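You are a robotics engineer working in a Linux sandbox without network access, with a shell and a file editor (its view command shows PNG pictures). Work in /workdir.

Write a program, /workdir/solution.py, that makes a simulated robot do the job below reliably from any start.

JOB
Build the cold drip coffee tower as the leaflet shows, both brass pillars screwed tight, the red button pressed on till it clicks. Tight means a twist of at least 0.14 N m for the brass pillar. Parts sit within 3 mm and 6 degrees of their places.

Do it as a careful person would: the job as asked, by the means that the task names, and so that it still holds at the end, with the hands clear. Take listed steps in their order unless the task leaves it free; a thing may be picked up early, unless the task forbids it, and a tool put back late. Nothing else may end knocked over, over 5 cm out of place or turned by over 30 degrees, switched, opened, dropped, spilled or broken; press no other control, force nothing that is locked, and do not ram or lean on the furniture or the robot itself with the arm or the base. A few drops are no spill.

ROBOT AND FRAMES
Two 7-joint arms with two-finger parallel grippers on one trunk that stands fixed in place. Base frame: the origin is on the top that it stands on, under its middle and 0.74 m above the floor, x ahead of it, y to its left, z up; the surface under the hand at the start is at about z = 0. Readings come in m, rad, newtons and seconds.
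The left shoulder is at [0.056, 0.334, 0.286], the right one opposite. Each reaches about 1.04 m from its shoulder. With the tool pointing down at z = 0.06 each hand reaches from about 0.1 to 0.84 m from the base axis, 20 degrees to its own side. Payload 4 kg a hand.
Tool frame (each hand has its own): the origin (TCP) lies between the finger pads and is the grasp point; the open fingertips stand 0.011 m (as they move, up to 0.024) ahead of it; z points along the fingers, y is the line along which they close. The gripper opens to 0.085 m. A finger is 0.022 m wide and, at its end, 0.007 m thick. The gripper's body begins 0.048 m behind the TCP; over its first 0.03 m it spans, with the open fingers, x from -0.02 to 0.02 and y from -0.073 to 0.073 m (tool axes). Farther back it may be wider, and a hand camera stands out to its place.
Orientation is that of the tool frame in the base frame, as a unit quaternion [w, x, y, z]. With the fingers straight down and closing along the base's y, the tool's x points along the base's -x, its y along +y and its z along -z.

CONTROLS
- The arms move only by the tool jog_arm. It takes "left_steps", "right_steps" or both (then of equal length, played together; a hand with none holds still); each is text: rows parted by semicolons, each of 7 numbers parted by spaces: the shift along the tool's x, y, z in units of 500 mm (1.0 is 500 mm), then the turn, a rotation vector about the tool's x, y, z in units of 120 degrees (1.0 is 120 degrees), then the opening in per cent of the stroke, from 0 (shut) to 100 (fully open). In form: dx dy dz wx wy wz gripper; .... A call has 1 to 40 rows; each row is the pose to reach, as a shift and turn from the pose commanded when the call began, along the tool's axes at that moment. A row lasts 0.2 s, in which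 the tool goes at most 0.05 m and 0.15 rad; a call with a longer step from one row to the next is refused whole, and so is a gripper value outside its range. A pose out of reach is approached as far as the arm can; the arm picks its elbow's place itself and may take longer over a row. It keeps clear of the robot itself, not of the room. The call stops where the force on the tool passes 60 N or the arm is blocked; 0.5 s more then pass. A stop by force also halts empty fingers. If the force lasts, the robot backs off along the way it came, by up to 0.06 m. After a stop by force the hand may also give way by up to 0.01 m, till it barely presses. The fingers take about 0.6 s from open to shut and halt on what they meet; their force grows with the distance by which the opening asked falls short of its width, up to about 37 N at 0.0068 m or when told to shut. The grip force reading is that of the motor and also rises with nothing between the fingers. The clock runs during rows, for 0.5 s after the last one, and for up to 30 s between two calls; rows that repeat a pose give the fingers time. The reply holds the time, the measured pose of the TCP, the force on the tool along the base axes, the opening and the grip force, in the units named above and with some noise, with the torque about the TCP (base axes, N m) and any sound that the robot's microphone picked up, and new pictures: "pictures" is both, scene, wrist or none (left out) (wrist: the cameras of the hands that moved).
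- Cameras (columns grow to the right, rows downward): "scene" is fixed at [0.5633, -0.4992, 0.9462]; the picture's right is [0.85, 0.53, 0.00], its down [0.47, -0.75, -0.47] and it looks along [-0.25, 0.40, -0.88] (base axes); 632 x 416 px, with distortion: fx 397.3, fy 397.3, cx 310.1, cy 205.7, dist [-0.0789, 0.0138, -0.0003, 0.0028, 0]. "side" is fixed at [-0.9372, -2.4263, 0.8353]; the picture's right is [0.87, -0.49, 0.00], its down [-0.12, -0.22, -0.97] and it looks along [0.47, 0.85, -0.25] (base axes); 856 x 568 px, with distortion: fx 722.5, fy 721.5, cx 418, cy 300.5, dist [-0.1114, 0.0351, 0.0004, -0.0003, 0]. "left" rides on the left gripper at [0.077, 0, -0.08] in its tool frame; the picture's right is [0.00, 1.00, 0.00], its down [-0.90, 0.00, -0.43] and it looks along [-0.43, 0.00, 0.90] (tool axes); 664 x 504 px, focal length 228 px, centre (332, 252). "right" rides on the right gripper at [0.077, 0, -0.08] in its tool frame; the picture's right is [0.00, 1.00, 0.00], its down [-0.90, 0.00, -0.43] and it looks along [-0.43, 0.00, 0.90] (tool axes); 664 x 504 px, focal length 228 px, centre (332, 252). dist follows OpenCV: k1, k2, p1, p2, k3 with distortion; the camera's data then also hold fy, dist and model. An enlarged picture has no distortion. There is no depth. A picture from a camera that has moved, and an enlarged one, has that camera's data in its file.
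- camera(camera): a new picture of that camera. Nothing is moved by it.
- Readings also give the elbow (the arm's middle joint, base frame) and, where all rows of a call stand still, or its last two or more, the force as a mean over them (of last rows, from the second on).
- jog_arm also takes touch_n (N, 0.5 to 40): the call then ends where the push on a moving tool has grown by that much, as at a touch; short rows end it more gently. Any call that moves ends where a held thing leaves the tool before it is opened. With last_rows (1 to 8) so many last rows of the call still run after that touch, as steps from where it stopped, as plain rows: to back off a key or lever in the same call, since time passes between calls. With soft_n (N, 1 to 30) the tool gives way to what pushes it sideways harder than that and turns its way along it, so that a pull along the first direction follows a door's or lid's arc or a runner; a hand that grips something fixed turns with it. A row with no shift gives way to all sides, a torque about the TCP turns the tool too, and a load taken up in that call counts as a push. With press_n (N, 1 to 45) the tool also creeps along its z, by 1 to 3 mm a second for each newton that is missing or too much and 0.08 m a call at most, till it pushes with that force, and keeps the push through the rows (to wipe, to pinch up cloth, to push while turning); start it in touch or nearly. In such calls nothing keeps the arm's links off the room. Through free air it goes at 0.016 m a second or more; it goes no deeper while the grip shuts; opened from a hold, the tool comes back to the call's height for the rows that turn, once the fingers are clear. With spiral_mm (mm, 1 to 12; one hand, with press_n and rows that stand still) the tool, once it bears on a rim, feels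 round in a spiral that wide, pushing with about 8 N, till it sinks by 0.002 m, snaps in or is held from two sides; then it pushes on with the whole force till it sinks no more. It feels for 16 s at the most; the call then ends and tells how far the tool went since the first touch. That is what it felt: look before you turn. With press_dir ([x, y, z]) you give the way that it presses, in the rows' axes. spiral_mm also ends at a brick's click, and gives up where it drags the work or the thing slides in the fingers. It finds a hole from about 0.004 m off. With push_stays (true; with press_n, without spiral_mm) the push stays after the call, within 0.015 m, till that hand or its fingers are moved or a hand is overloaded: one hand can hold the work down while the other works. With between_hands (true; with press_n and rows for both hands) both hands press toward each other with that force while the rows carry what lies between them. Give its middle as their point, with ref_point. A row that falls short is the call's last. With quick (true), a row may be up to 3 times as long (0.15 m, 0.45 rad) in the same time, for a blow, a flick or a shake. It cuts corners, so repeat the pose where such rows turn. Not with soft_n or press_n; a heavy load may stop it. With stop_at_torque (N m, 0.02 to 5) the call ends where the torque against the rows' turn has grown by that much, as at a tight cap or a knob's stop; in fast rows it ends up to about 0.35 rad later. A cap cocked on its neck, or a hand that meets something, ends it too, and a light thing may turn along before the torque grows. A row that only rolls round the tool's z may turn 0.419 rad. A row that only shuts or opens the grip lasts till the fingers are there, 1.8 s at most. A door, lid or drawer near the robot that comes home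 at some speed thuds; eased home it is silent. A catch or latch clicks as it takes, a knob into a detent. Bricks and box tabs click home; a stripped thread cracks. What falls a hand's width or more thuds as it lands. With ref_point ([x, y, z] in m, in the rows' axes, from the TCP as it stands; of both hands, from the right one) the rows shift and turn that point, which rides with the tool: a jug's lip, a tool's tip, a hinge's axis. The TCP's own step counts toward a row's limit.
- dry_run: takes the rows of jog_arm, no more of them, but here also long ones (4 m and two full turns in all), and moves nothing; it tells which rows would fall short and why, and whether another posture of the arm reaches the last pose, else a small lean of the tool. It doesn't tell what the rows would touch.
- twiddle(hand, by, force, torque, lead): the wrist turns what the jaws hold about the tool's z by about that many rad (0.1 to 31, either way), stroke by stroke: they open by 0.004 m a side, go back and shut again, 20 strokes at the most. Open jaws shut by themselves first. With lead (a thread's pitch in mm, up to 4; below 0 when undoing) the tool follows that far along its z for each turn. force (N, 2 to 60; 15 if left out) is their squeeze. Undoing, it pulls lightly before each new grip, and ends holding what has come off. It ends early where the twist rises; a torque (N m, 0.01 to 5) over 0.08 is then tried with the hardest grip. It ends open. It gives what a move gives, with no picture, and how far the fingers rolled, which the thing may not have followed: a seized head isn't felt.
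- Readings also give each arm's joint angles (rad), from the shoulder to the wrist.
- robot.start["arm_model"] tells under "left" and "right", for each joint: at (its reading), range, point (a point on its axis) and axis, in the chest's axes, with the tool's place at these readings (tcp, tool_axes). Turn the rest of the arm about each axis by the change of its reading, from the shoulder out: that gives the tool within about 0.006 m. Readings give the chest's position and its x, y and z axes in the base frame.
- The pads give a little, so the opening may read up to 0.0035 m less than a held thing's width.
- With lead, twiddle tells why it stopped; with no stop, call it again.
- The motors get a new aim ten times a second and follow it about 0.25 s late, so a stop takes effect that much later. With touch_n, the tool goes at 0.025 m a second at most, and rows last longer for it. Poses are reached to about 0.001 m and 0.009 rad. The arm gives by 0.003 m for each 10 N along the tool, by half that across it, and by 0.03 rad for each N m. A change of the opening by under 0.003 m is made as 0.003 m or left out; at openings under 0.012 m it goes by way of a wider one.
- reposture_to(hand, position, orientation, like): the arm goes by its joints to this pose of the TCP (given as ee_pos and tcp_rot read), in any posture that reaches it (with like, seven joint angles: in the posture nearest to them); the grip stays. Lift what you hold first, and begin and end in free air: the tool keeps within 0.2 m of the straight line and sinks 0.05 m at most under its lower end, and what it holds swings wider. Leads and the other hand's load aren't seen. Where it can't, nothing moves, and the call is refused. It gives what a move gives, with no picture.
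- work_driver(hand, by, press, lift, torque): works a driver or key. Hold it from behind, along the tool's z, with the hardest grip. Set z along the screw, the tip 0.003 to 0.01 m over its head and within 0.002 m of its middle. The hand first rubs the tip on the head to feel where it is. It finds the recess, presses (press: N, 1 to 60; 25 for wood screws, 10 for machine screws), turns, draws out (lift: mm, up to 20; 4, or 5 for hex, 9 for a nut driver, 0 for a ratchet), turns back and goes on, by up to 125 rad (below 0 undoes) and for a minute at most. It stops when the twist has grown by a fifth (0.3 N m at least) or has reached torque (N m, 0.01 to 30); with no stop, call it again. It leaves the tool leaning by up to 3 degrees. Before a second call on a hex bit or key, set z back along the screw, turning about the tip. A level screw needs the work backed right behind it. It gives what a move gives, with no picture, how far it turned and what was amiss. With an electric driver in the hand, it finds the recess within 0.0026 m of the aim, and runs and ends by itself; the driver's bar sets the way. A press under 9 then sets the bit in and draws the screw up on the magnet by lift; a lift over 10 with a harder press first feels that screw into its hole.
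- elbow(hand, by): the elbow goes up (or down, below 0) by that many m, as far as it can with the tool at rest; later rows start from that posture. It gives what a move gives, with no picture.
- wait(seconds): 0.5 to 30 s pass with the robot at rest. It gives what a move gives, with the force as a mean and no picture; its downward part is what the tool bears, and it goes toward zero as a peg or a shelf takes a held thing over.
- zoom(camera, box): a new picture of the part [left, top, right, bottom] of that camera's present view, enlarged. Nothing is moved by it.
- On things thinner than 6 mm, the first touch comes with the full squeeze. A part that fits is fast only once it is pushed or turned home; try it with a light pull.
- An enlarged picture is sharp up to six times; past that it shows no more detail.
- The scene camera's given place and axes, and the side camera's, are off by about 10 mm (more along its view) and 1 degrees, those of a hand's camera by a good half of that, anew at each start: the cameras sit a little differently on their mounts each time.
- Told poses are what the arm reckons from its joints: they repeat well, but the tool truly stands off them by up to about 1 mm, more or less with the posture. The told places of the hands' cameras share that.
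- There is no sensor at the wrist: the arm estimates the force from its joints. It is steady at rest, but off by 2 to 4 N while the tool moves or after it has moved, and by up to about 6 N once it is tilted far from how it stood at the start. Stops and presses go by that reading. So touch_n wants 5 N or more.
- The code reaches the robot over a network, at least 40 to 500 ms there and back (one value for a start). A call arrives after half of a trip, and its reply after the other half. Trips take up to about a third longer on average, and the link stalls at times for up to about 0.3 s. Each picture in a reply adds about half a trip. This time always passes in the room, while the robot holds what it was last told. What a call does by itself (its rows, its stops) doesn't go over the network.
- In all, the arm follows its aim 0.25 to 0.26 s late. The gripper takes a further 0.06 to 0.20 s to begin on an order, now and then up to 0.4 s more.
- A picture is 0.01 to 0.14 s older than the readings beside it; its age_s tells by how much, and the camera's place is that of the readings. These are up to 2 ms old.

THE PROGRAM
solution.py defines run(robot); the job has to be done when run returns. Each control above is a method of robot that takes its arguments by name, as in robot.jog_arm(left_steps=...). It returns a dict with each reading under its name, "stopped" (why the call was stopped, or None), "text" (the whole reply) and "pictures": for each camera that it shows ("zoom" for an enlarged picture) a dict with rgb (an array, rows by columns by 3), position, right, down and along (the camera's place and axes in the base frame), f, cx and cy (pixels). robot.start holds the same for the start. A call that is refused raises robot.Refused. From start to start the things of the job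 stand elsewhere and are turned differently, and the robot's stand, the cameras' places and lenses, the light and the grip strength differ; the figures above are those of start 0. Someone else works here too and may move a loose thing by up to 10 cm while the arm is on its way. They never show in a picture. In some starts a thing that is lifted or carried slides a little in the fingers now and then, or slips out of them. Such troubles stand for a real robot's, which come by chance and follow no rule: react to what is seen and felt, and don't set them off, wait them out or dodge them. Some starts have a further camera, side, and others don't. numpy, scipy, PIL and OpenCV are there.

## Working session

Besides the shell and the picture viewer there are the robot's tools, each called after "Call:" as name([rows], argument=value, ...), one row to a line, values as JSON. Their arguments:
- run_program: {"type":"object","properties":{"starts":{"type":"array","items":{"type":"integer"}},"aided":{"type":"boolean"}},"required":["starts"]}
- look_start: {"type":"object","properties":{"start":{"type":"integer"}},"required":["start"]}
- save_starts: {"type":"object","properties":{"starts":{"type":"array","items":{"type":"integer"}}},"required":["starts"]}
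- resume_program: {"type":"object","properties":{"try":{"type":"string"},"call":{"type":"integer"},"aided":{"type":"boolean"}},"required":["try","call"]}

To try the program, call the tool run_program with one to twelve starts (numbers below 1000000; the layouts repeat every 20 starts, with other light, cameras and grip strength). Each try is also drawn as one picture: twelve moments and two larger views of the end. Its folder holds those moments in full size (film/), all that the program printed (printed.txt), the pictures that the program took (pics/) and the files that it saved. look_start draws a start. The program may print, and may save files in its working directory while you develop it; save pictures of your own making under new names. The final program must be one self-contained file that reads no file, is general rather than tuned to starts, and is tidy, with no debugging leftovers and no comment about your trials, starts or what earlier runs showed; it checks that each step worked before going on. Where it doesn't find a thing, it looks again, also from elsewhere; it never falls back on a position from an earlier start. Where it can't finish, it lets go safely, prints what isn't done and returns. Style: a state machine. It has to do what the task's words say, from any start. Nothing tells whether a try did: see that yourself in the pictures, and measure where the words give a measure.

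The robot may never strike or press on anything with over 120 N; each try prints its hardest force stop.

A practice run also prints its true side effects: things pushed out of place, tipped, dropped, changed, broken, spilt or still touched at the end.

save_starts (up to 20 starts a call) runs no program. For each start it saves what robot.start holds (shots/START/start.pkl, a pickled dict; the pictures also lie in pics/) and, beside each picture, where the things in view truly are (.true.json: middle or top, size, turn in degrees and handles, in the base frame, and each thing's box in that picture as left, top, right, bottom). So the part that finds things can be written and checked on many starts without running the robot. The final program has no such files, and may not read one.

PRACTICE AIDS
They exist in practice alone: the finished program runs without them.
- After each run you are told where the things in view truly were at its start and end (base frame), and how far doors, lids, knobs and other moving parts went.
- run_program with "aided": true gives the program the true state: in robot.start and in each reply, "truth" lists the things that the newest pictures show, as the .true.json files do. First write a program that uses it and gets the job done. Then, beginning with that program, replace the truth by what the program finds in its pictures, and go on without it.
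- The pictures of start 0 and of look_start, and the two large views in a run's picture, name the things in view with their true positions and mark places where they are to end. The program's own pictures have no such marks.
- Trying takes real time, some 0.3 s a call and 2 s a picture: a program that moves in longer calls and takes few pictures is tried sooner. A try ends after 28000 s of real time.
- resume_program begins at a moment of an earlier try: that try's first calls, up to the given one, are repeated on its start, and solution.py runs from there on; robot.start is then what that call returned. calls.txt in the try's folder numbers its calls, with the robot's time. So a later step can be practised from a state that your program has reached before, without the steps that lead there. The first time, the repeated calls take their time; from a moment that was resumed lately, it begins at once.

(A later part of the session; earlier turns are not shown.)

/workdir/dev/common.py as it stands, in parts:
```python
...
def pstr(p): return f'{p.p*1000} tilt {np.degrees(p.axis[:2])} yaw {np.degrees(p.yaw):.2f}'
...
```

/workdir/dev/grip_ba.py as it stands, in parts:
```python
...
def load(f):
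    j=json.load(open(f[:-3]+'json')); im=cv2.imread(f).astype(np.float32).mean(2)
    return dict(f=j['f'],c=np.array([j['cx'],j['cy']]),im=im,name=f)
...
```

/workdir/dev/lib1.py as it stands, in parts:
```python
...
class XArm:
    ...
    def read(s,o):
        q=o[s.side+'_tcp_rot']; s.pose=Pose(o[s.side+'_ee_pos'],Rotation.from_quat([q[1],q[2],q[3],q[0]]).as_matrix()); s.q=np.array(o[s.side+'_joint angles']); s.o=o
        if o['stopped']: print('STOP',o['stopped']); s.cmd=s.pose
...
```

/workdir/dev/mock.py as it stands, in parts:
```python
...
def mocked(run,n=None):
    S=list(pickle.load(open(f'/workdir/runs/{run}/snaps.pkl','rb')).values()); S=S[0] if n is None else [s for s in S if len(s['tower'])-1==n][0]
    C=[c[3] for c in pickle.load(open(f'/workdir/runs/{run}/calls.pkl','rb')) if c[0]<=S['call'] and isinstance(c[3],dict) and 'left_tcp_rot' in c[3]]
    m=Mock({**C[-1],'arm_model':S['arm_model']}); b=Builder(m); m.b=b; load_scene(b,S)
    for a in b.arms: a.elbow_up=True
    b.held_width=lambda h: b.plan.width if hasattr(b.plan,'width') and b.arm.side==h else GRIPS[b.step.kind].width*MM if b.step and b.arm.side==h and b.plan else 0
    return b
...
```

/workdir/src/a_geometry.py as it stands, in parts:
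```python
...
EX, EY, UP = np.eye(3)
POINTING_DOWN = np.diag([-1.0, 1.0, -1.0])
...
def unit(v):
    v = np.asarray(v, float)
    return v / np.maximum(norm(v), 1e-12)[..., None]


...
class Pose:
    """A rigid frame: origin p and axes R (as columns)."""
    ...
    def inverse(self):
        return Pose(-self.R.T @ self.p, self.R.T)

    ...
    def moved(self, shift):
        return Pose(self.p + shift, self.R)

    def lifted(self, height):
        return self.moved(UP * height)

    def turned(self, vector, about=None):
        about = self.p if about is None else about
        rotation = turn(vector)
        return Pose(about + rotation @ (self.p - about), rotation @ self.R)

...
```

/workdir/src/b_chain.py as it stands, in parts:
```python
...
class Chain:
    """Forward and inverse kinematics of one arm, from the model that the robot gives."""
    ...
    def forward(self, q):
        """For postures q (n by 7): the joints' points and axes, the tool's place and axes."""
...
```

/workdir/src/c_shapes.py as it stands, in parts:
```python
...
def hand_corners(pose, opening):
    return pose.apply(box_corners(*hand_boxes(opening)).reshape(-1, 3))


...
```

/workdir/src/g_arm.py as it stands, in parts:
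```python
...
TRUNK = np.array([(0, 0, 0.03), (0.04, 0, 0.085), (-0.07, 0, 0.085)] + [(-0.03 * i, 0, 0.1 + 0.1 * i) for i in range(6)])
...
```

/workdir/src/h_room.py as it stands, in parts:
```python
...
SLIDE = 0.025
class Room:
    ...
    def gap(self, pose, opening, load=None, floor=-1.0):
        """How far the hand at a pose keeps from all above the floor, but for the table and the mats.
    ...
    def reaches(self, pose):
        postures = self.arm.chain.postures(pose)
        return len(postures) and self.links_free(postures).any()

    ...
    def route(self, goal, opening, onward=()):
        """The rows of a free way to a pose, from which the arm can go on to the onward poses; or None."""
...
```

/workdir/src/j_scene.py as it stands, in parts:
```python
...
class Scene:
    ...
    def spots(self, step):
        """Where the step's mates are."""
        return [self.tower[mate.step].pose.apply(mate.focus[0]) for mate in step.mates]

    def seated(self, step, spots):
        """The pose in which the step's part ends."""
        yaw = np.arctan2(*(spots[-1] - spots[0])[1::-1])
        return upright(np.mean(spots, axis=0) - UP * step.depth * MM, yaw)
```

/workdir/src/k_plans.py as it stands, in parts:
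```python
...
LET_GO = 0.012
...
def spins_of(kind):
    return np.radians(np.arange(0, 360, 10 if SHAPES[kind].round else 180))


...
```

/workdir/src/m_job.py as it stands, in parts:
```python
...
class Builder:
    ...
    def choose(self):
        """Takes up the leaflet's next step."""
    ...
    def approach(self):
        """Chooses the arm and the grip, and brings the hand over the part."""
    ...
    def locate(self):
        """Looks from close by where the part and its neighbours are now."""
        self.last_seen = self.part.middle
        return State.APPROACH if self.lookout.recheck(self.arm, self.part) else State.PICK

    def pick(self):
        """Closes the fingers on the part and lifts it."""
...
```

```bash
cd /workdir; cat > /tmp/m2.py <<'E'
exec(open('/workdir/dev/mock.py').read())
b=mocked('019_start2',6)
b.choose(); b.approach(); b.locate(); b.pick()
arm,scene=b.arm,b.scene; spots=scene.spots(b.step)
room=scene.room(arm); seat=scene.seated(b.step,spots); print(pstr(seat),pstr(scene.tower['base'].pose), arm.other.pose.p)
for spin in spins_of('chamber'):
    hand=seat.turned(UP*spin)*arm.load.pose.inverse(); tips=hand_corners(hand,arm.opening)[:,2].min()
    g=[round(1000*min(room.gap(hand.lifted(up),o,floor=tips+.002) for o in(arm.opening,arm.opening+LET_GO))) for up in(0,.015,.03,.06)]
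    over=hand.lifted(scene.top+.01+SLIDE-seat.p[2]); peek=over.moved(.06*unit(np.cross(over.R[:,1],UP)))
    print(round(np.degrees(Pose(R=hand.R@POINTING_DOWN).yaw)),g,room.reaches(hand),round(1000*room.gap(peek,arm.opening,arm.load)),min(g)>2 and bool(room.route(peek,arm.opening,[over,hand])))
print(TRUNK)
E
python3 /tmp/m2.py; grep -n "yaw\|^carry" runs/019_start2/log.txt | grep -v "fit\|near\|load\|search" | head -20 | cut -c1-100
```

```text
  approach chamber right yaw 150 lean 0 -> LOCATE [1.4s]
[188.104  51.276  94.212] tilt [0. 0.] yaw 0.00 [187.635  51.355   0.203] tilt [0. 0.] yaw 0.63 [0.247 0.272 0.185]
150 [-5, -7, -14, -25] False -25 False
160 [2, -2, -13, -22] False -22 False
170 [7, -2, -13, -23] False -17 False
180 [10, -3, -15, -25] False -10 False
-170 [7, -6, -18, -30] False -2 False
-160 [5, -9, -22, -37] False 7 False
-150 [-2, -11, -25, -42] False 10 False
-140 [-8, -10, -22, -37] False 10 False
-130 [-9, -11, -18, -30] False 19 False
-120 [-5, -7, -14, -25] False 19 False
-110 [-7, -4, -13, -22] False 15 False
-100 [-9, -7, -13, -23] False 9 False
-90 [-9, -7, -15, -25] False 2 False
-80 [-9, -7, -18, -30] False -6 False
-70 [-7, -9, -22, -37] False -15 False
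-60 [-3, -11, -25, -42] False -23 False
-50 [-8, -10, -22, -37] False -31 False
-40 [-9, -11, -18, -30] False -38 False
-30 [-5, -7, -14, -25] False -41 False
-20 [2, -2, -13, -22] False -45 False
-10 [7, -2, -13, -23] False -51 False
0 [10, -3, -15, -25] False -58 False
10 [7, -6, -18, -30] False -67 False
20 [5, -9, -22, -37] False -77 False
30 [-2, -11, -25, -42] False -87 False
40 [-8, -10, -22, -37] False -91 False
50 [-9, -11, -18, -30] False -91 False
60 [-5, -7, -14, -25] False -84 False
70 [-7, -4, -13, -22] False -82 False
80 [-9, -7, -13, -23] False -83 False
90 [-9, -7, -15, -25] False -81 False
100 [-9, -7, -18, -30] False -68 False
110 [-7, -9, -22, -37] False -57 False
120 [-3, -11, -25, -42] False -51 False
130 [-8, -10, -22, -37] False -37 False
140 [-9, -11, -18, -30] False -30 False
[[ 0.     0.     0.03 ]
 [ 0.04   0.     0.085]
 [-0.07   0.     0.085]
 [-0.     0.     0.1  ]
 [-0.03   0.     0.2  ]
 [-0.06   0.     0.3  ]
 [-0.09   0.     0.4  ]
 [-0.12   0.     0.5  ]
 [-0.15   0.     0.6  ]]
31:  plan right yaw -10 open 82 q [ 0.96  0.85 -0.79  1.31  0.6   1.23  1.19]
38:carry coaster right #44 t234.4 real893
40:  yaw -30 q [ 0.5   0.49 -0.84  1.85  0.44  0.99  1.09] grip 57.3
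56:  plan left yaw 100 open 80 q [ 1.04  0.57 -0.7   1.78  0.44  0.96 -0.52]
63:carry carafe left #71 t291.5 real991
65:  yaw 160 q [ 0.74  0.1  -0.58  2.19  0.07  0.86 -1.01] grip 54.7
81:  plan right yaw 120 open 70 q [ 0.11  0.51  0.09  1.71 -0.06  0.93 -1.04]
88:carry collar right #98 t336.3 real1083
90:  yaw -170 q [ 1.05  0.35 -0.43  1.91  0.17  0.92 -1.38] grip 44.2
106:  plan right yaw -89 open 84 q [ 0.96  0.94 -0.69  1.11  0.56  0.98  0.  ]
113:carry lower deck right #125 t381.8 real1162
115:  yaw -179 q [ 1.45  0.47 -0.15  1.75  0.45  0.98 -1.83] grip 60.2
132:  plan left yaw -130 open 42 q [ 0.34  0.24 -0.11  2.16  0.03  0.75 -1.34]
139:carry first pillar left #153 t428.9 real1241
141:  yaw 160 q [ 0.88  0.04 -0.65  2.18  0.03  0.93 -1.2 ] grip 17.9
161:  plan left yaw 120 open 42 q [-0.7   0.54 -1.33  2.2   0.68  0.93  0.01]
168:carry second pillar left #183 t633.1 real1674
170:  yaw 130 q [-0.79  0.08 -1.83  1.96  0.09  1.2  -0.21] grip 17.9
190:  plan right yaw 150 open 66 q [ 0.8   0.46 -0.06  1.8   0.04  0.89 -1.4 ]
197:carry chamber right #213 t845.6 real2087
```

View /workdir/shots/2/pics/000_scene.png

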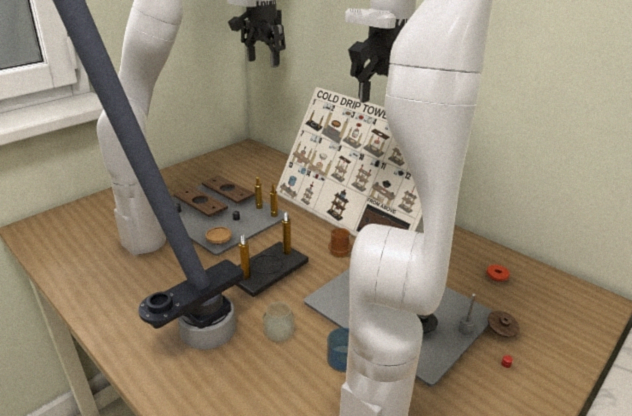

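```bash
cd /workdir; cat > /tmp/t.py <<'E'
exec(open('/workdir/dev/common.py').read())
for run in('019_start2','019_start5','019_start9','019_start16'):
    C=pickle.load(open(f'runs/{run}/calls.pkl','rb')); st=C[0][3]; chest=Pose(st['chest position'],np.transpose(st['chest axes']))
    for h in('left','right'):
        ch=Chain(st['arm_model'][h],chest); out=[]
        for n,name,k,o in C[:540]:
            if name=='elbow' and k['hand']==h: print('elbow',o['time']-t,o[h+'_elbow'],e0)
            if isinstance(o,dict) and h+'_elbow' in o:
                t=o['time']; e0=o[h+'_elbow']
                if n%22==0:
                    P=ch.forward(np.array([o[h+'_joint angles']]))[0][0]; a=unit(P[5]-P[1]); s=unit(np.cross(UP,a)); u=np.cross(a,s); e=P[3]-P[1]
                    out.append(round(np.degrees(np.arctan2(e@s,e@u))))
        print(run,h,out)
print(ch.limits)
E
python3 /tmp/t.py
```

```text
elbow 31.0 [0.2059, 0.3009, 0.68] [0.2059, 0.3009, 0.68]
019_start2 left [-30, 5, 5, 22, 0, -32, -59, -59, -59, -59, -59, -59, -59, -59, -59, -59]
elbow 1.0 [0.2381, -0.2799, 0.664] [0.2381, -0.2799, 0.664]
019_start2 right [-6, 13, -34, 0, -10, -1, 5, 2, 2, 2, 3, 2, 2, 2, 2, 2]
elbow 1.6999999999999993 [0.2199, 0.3271, 0.675] [0.2192, 0.3269, 0.675]
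019_start5 left [10, 0, 9, -35, -54, 10, 10, 24, 20, 13, 4, 13, 0]
elbow 2.1000000000000014 [0.2249, -0.258, 0.6662] [0.27, -0.3251, 0.65]
019_start5 right [-18, -12, -4, -4, -4, -23, -28, 2, -3, 10, -17, 1, -22]
elbow 1.8000000000000007 [0.209, 0.3069, 0.6789] [0.2229, 0.333, 0.6742]
019_start9 left [11, 5, 2, 2, 2, 12, 0, 6, 0, 0]
elbow 2.1999999999999993 [0.2292, -0.2641, 0.6659] [0.2709, -0.3249, 0.65]
019_start9 right [-17, -5, -7, -20, -22, -6, 6, 6, -5, -18]
elbow 1.2000000000000028 [0.217, 0.323, 0.6759] [0.218, 0.3219, 0.6759]
019_start16 left [8, 5, -3, -6, 3, 41, 8, -2, 9, 21, 15, 6, 4, 6, 6, 5]
elbow 1.4000000000000004 [0.2469, -0.294, 0.661] [0.2619, -0.3139, 0.6548]
019_start16 right [-16, -11, 1, -12, -11, -12, -12, -8, 54, 54, 39, 42, 42, 36, 18, 22]
[[-3.054  3.054]
 [-2.199  2.199]
 [-3.054  3.054]
 [ 0.035  2.531]
 [-3.054  3.054]
 [-2.042  2.042]
 [-3.054  3.054]]
```

```bash
cd /workdir; python3 - <<'E'
import cv2,numpy as np,glob
a=[cv2.imread(f) for f in ['runs/017_start0/f391_load_rod.jpg','runs/017_start0/f399_load_rod.jpg','runs/019_start16/f438_load_rod.jpg','runs/019_start16/f446_load_rod.jpg']]
cv2.imwrite('dev/t.png',np.vstack([np.hstack(a[:2]),np.hstack(a[2:])]))
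E
```

```text
(no output)
```

View /workdir/dev/t.png

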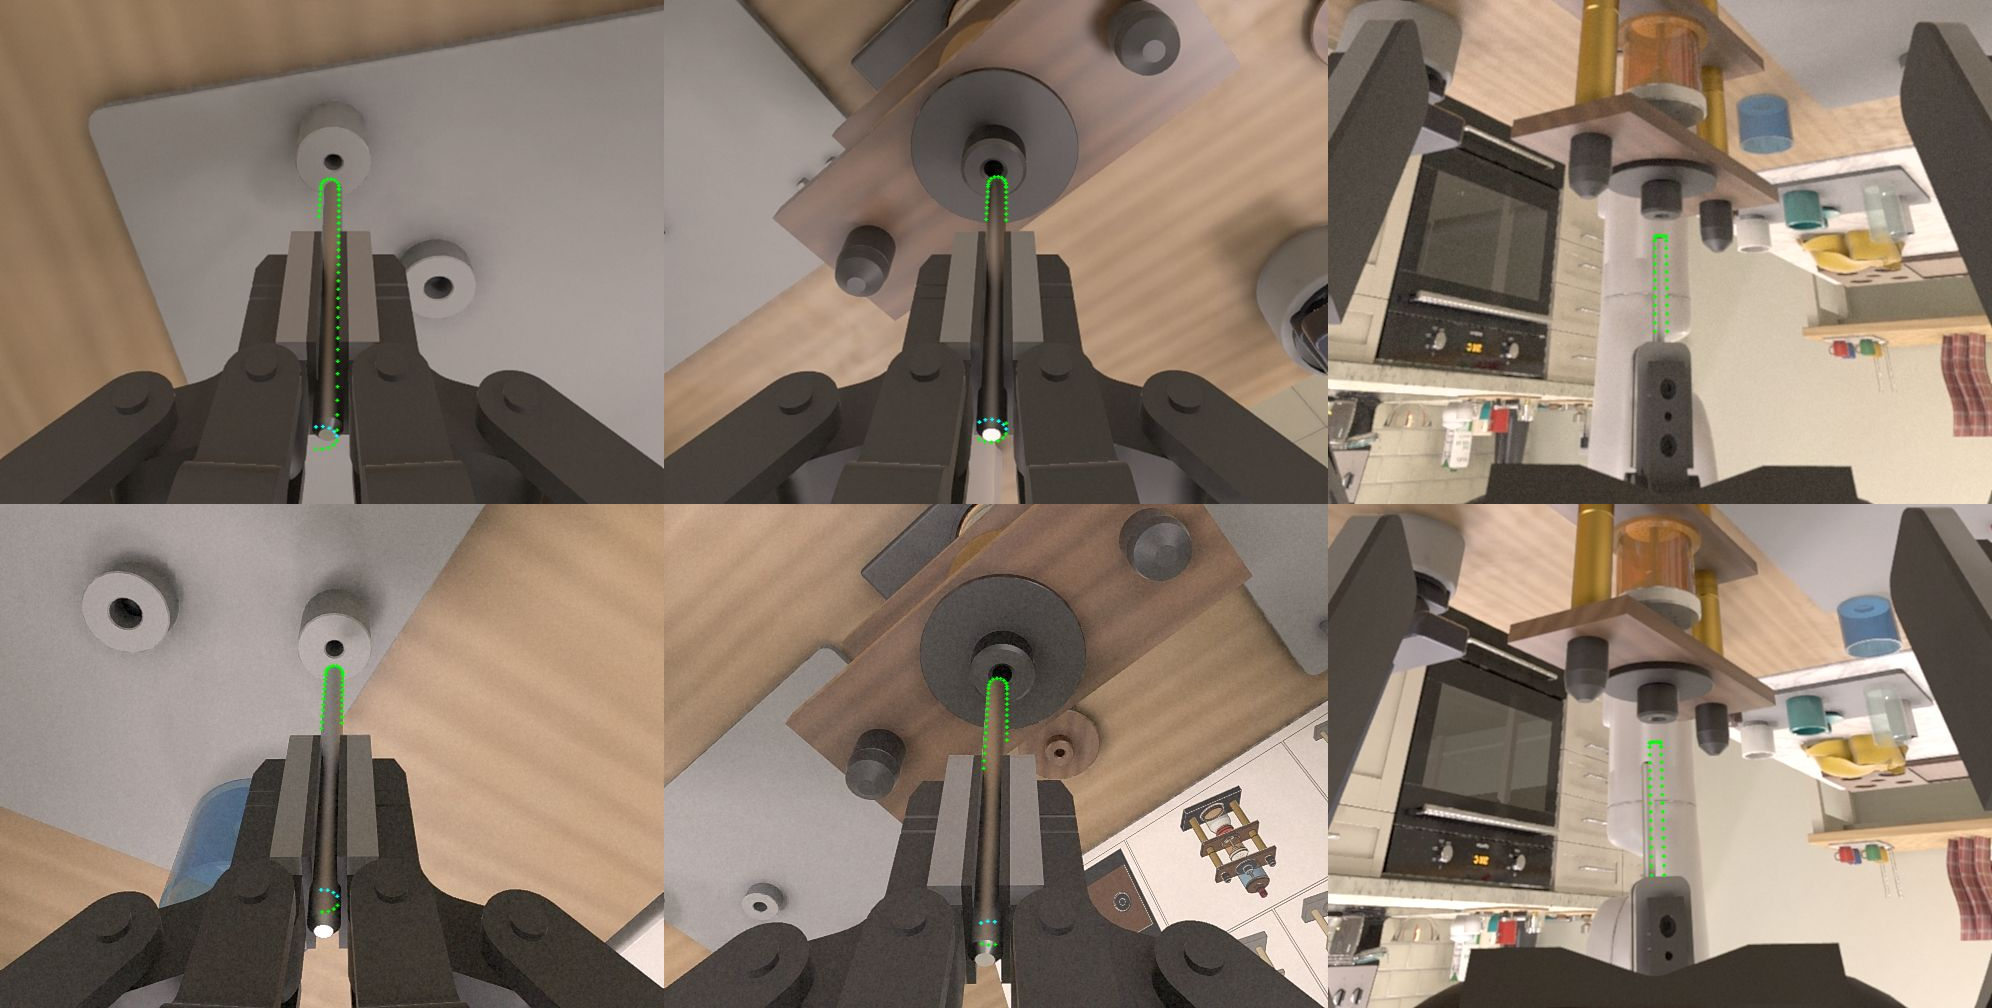

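```bash
cd /workdir; cat dev/dims2.py | head -60; python3 - <<'E'
import cv2,numpy as np,glob
def crop(f,x,y,r=45):
    im=cv2.imread(f); return cv2.resize(im[max(y-r,0):y+r,x-r:x+r],(450,450),interpolation=cv2.INTER_CUBIC)
P='runs/017_start0/pics/'
print(sorted(glob.glob(P+'4[5-9]*png')))
E
```

```text
exec(open('dev/dims.py').read())
import re
M={
'filter':('008_start0','0,0,a,0,17,b,17,c,s,c,s,d,e,d,6,f,6,g,h,44,0,44',dict(a=16,b=1,c=3.2,s=2.4,d=32,e=5.2,f=33,g=43,h=5.2)),
'spreader':('008_start2','0,5,i,5,i,0,a,0,r,b,r,c,23,c,23,d,e,14,0,14',dict(i=13.5,a=16.5,r=17.8,b=1.5,c=6,d=13,e=22)),
'chamber':('008_start2','0,0,a,0,r,b,r,c,26,c,26,d,21,d,21,52,i,52,i,4,0,4',dict(a=18.6,r=20.5,b=2,c=14,d=18,i=18.5)),
'finial':('007_start3','0,14,i,14,i,k,j,0,a,0,9,b,9,c,d,e,f,23,0,23',dict(i=4.35,k=1,j=5.3,a=8.5,b=.5,c=13.6,d=8,e=19,f=3)),
'seat':('007_start16','0,0,a,0,n,b,n,c,e,c,r,f,r,g,27,g,27,h,u,h,u,v,w,40,4.2,40,3.2,38.5,3.2,20,0,20',dict(a=3,n=5,b=2,c=12,e=19.3,r=20.6,f=13.5,g=22.2,h=26.2,u=10,v=39,w=9)),
'tank':('007_start16','20,0,a,0,29,b,29,46,i,46,i,4,h,4,h,0,20,0',dict(a=27,b=2,i=26.8,h=10.8)),
'lid':('007_start16','12,p,i,p,i,0,a,0,r,b,r,c,29,c,29,d,u,d,u,v,w,20.5,4.4,20.5,3.4,19.5,3.4,p+1,j,p,12,p',dict(p=6.5,i=23,a=24.5,r=25.9,b=1.5,c=7,d=10.5,u=10,v=19.5,w=9,j=4.2)),
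'button':('008_start0','0,10,i,10,i,k,j,0,8,0,8,a,b,c,d,e,d,f,g,16,0,16',dict(i=2.7,k=1,j=3.6,a=8.7,b=6.6,c=10.3,d=7.8,e=12,f=14.2,g=6.1)),
'collar':('007_start0','12,0,a,0,r,b,r,c,23,c,23,d,e,14,i,14,i,0,12,0',dict(a=16.5,r=17.8,b=1.5,c=6,d=13,e=22,i=6.9)),
'pillar':('007_start3','0,18,i,18,i,k,j,0,9,0,9,a,b,c,4,c,4,d,e,87,0,87',dict(i=4.35,k=1,j=5.3,a=66.2,b=8.4,c=66.8,d=86,e=3.1)),
'rod':('008_start0','0,0,a,0,r,b,r,c,d,85,0,85',dict(a=1.6,r=2.55,b=1,c=84,d=1.6)),
'coaster':('007_start3','0,0,a,0,29,b,29,9,i,9,j,c,0,c',dict(a=28,b=1,i=26,j=25.5,c=6.2)),
'carafe':('007_start0','0,0,a,0,b,c,b,d,28,e,28,f,g,h,g,56,i,56,i,50,25.5,37,25.5,9,22.7,4,0,4',dict(a=23.5,b=24.5,c=1,d=5,e=8.7,f=36.8,g=21.5,h=50,i=18.8)),
}
ims=[]
for kind in sys.argv[1:]:
    run,ol,par=M[kind]; d='runs/'+run
    build=lambda **k: Shape(Lathe(*eval(ol,{},k)),clear=SHAPES[kind].clear)
    SHAPES['_']=build(**par); COLOURS['_']=COLOURS[kind]
    P={w:pic(f'{d}/{kind}_{w}.png') for w in('own','side','under')}
    arms=P['own']['arms']; hs=min(arms,key=lambda h:norm(np.array(arms[h]['p'])+np.array(arms[h]['R'])@HAND_CAMERA.p-P['own']['position'])); os_=[h for h in arms if h!=hs][0]
    T=lambda w,h:Pose(P[w]['arms'][h]['p'],P[w]['arms'][h]['R']); W=arms[hs]['w']
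    V={'own':View(P['own'],mount_of(d,hs),W)}
    for w in('side','under'):
        V[w]=View(P[w],mount_of(d,os_),FULL_OPENING,1.,[T(w,hs).apply(b) for b in gripper_blocks(W)[:2]] if w=='side' and 0 else ())
    at=lambda w,z:T(w,hs)*Pose((0,0,z),np.diag([1,-1,-1.]))
    best=[]
    for z in np.arange(.02,.12,.004):
        t=fit(Thing('_',at('side',z)),[V['side']],leeway_of([.0015,.0015,.002]))
        p,tg,wt=seen_edges(V['side'],t)
        if len(p)>5:
            uv,nm=image_normals(V['side'],t.pose.apply(p),tg@t.pose.R.T); best.append((edge_response(V['side'].edge_tensor(1),uv[None],nm)[0]@wt/wt.sum(),T('side',hs).local(t.pose.p)[2]))
    z=max(best)[1]
    G=[[fit(Thing('_',at(w,z)),[V[w]],leeway_of(.001,.01)).pose,[V[w]],leeway_of(.001,.01)[:,:5]] for w in V]
    print(kind,round(z*1000,1),end=': '); new=refine(build,par,G,widths=(1,.7,.5,.4,.3,.3,.25),sig={k:.6 for k in par})
    for g in G:
        im=overlay(g[1][0],[Thing('_',g[0])],gam=.55); c=g[1][0].project(Thing('_',g[0]).middle); r=int(min(240,SHAPES['_'].size/g[1][0].pixel_size(g[0].p)*1.15))
        ims.append(cv2.resize(cv2.getRectSubPix(im,(2*r,2*r),tuple(map(float,c))),(320,320),interpolation=cv2.INTER_AREA))
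sheet(ims,6,'/tmp/g.png')
['runs/017_start0/pics/454_zoom.png', 'runs/017_start0/pics/455_zoom.png', 'runs/017_start0/pics/462_left.png', 'runs/017_start0/pics/463_zoom.png', 'runs/017_start0/pics/465_zoom.png', 'runs/017_start0/pics/471_zoom.png', 'runs/017_start0/pics/474_zoom.png', 'runs/017_start0/pics/482_right.png', 'runs/017_start0/pics/483_zoom.png', 'runs/017_start0/pics/485_zoom.png', 'runs/017_start0/pics/490_zoom.png', 'runs/017_start0/pics/492_zoom.png', 'runs/017_start0/pics/493_zoom.png', 'runs/017_start0/pics/494_zoom.png', 'runs/017_start0/pics/498_zoom.png', 'runs/017_start0/pics/499_zoom.png']
```

```bash
cd /workdir; ls; wc -l src/*
```

```text
dev
pics
runs
shots
solution.py
src
start0
  111 src/a_geometry.py
   86 src/b_chain.py
  214 src/c_shapes.py
   60 src/c_sparts.py
  204 src/d_vision.py
  123 src/e_fit.py
  160 src/f_search.py
  161 src/g_arm.py
   94 src/h_room.py
   67 src/i_steps.py
   75 src/j_scene.py
   91 src/k_plans.py
  194 src/l_lookout.py
  292 src/m_job.py
 1932 total
```

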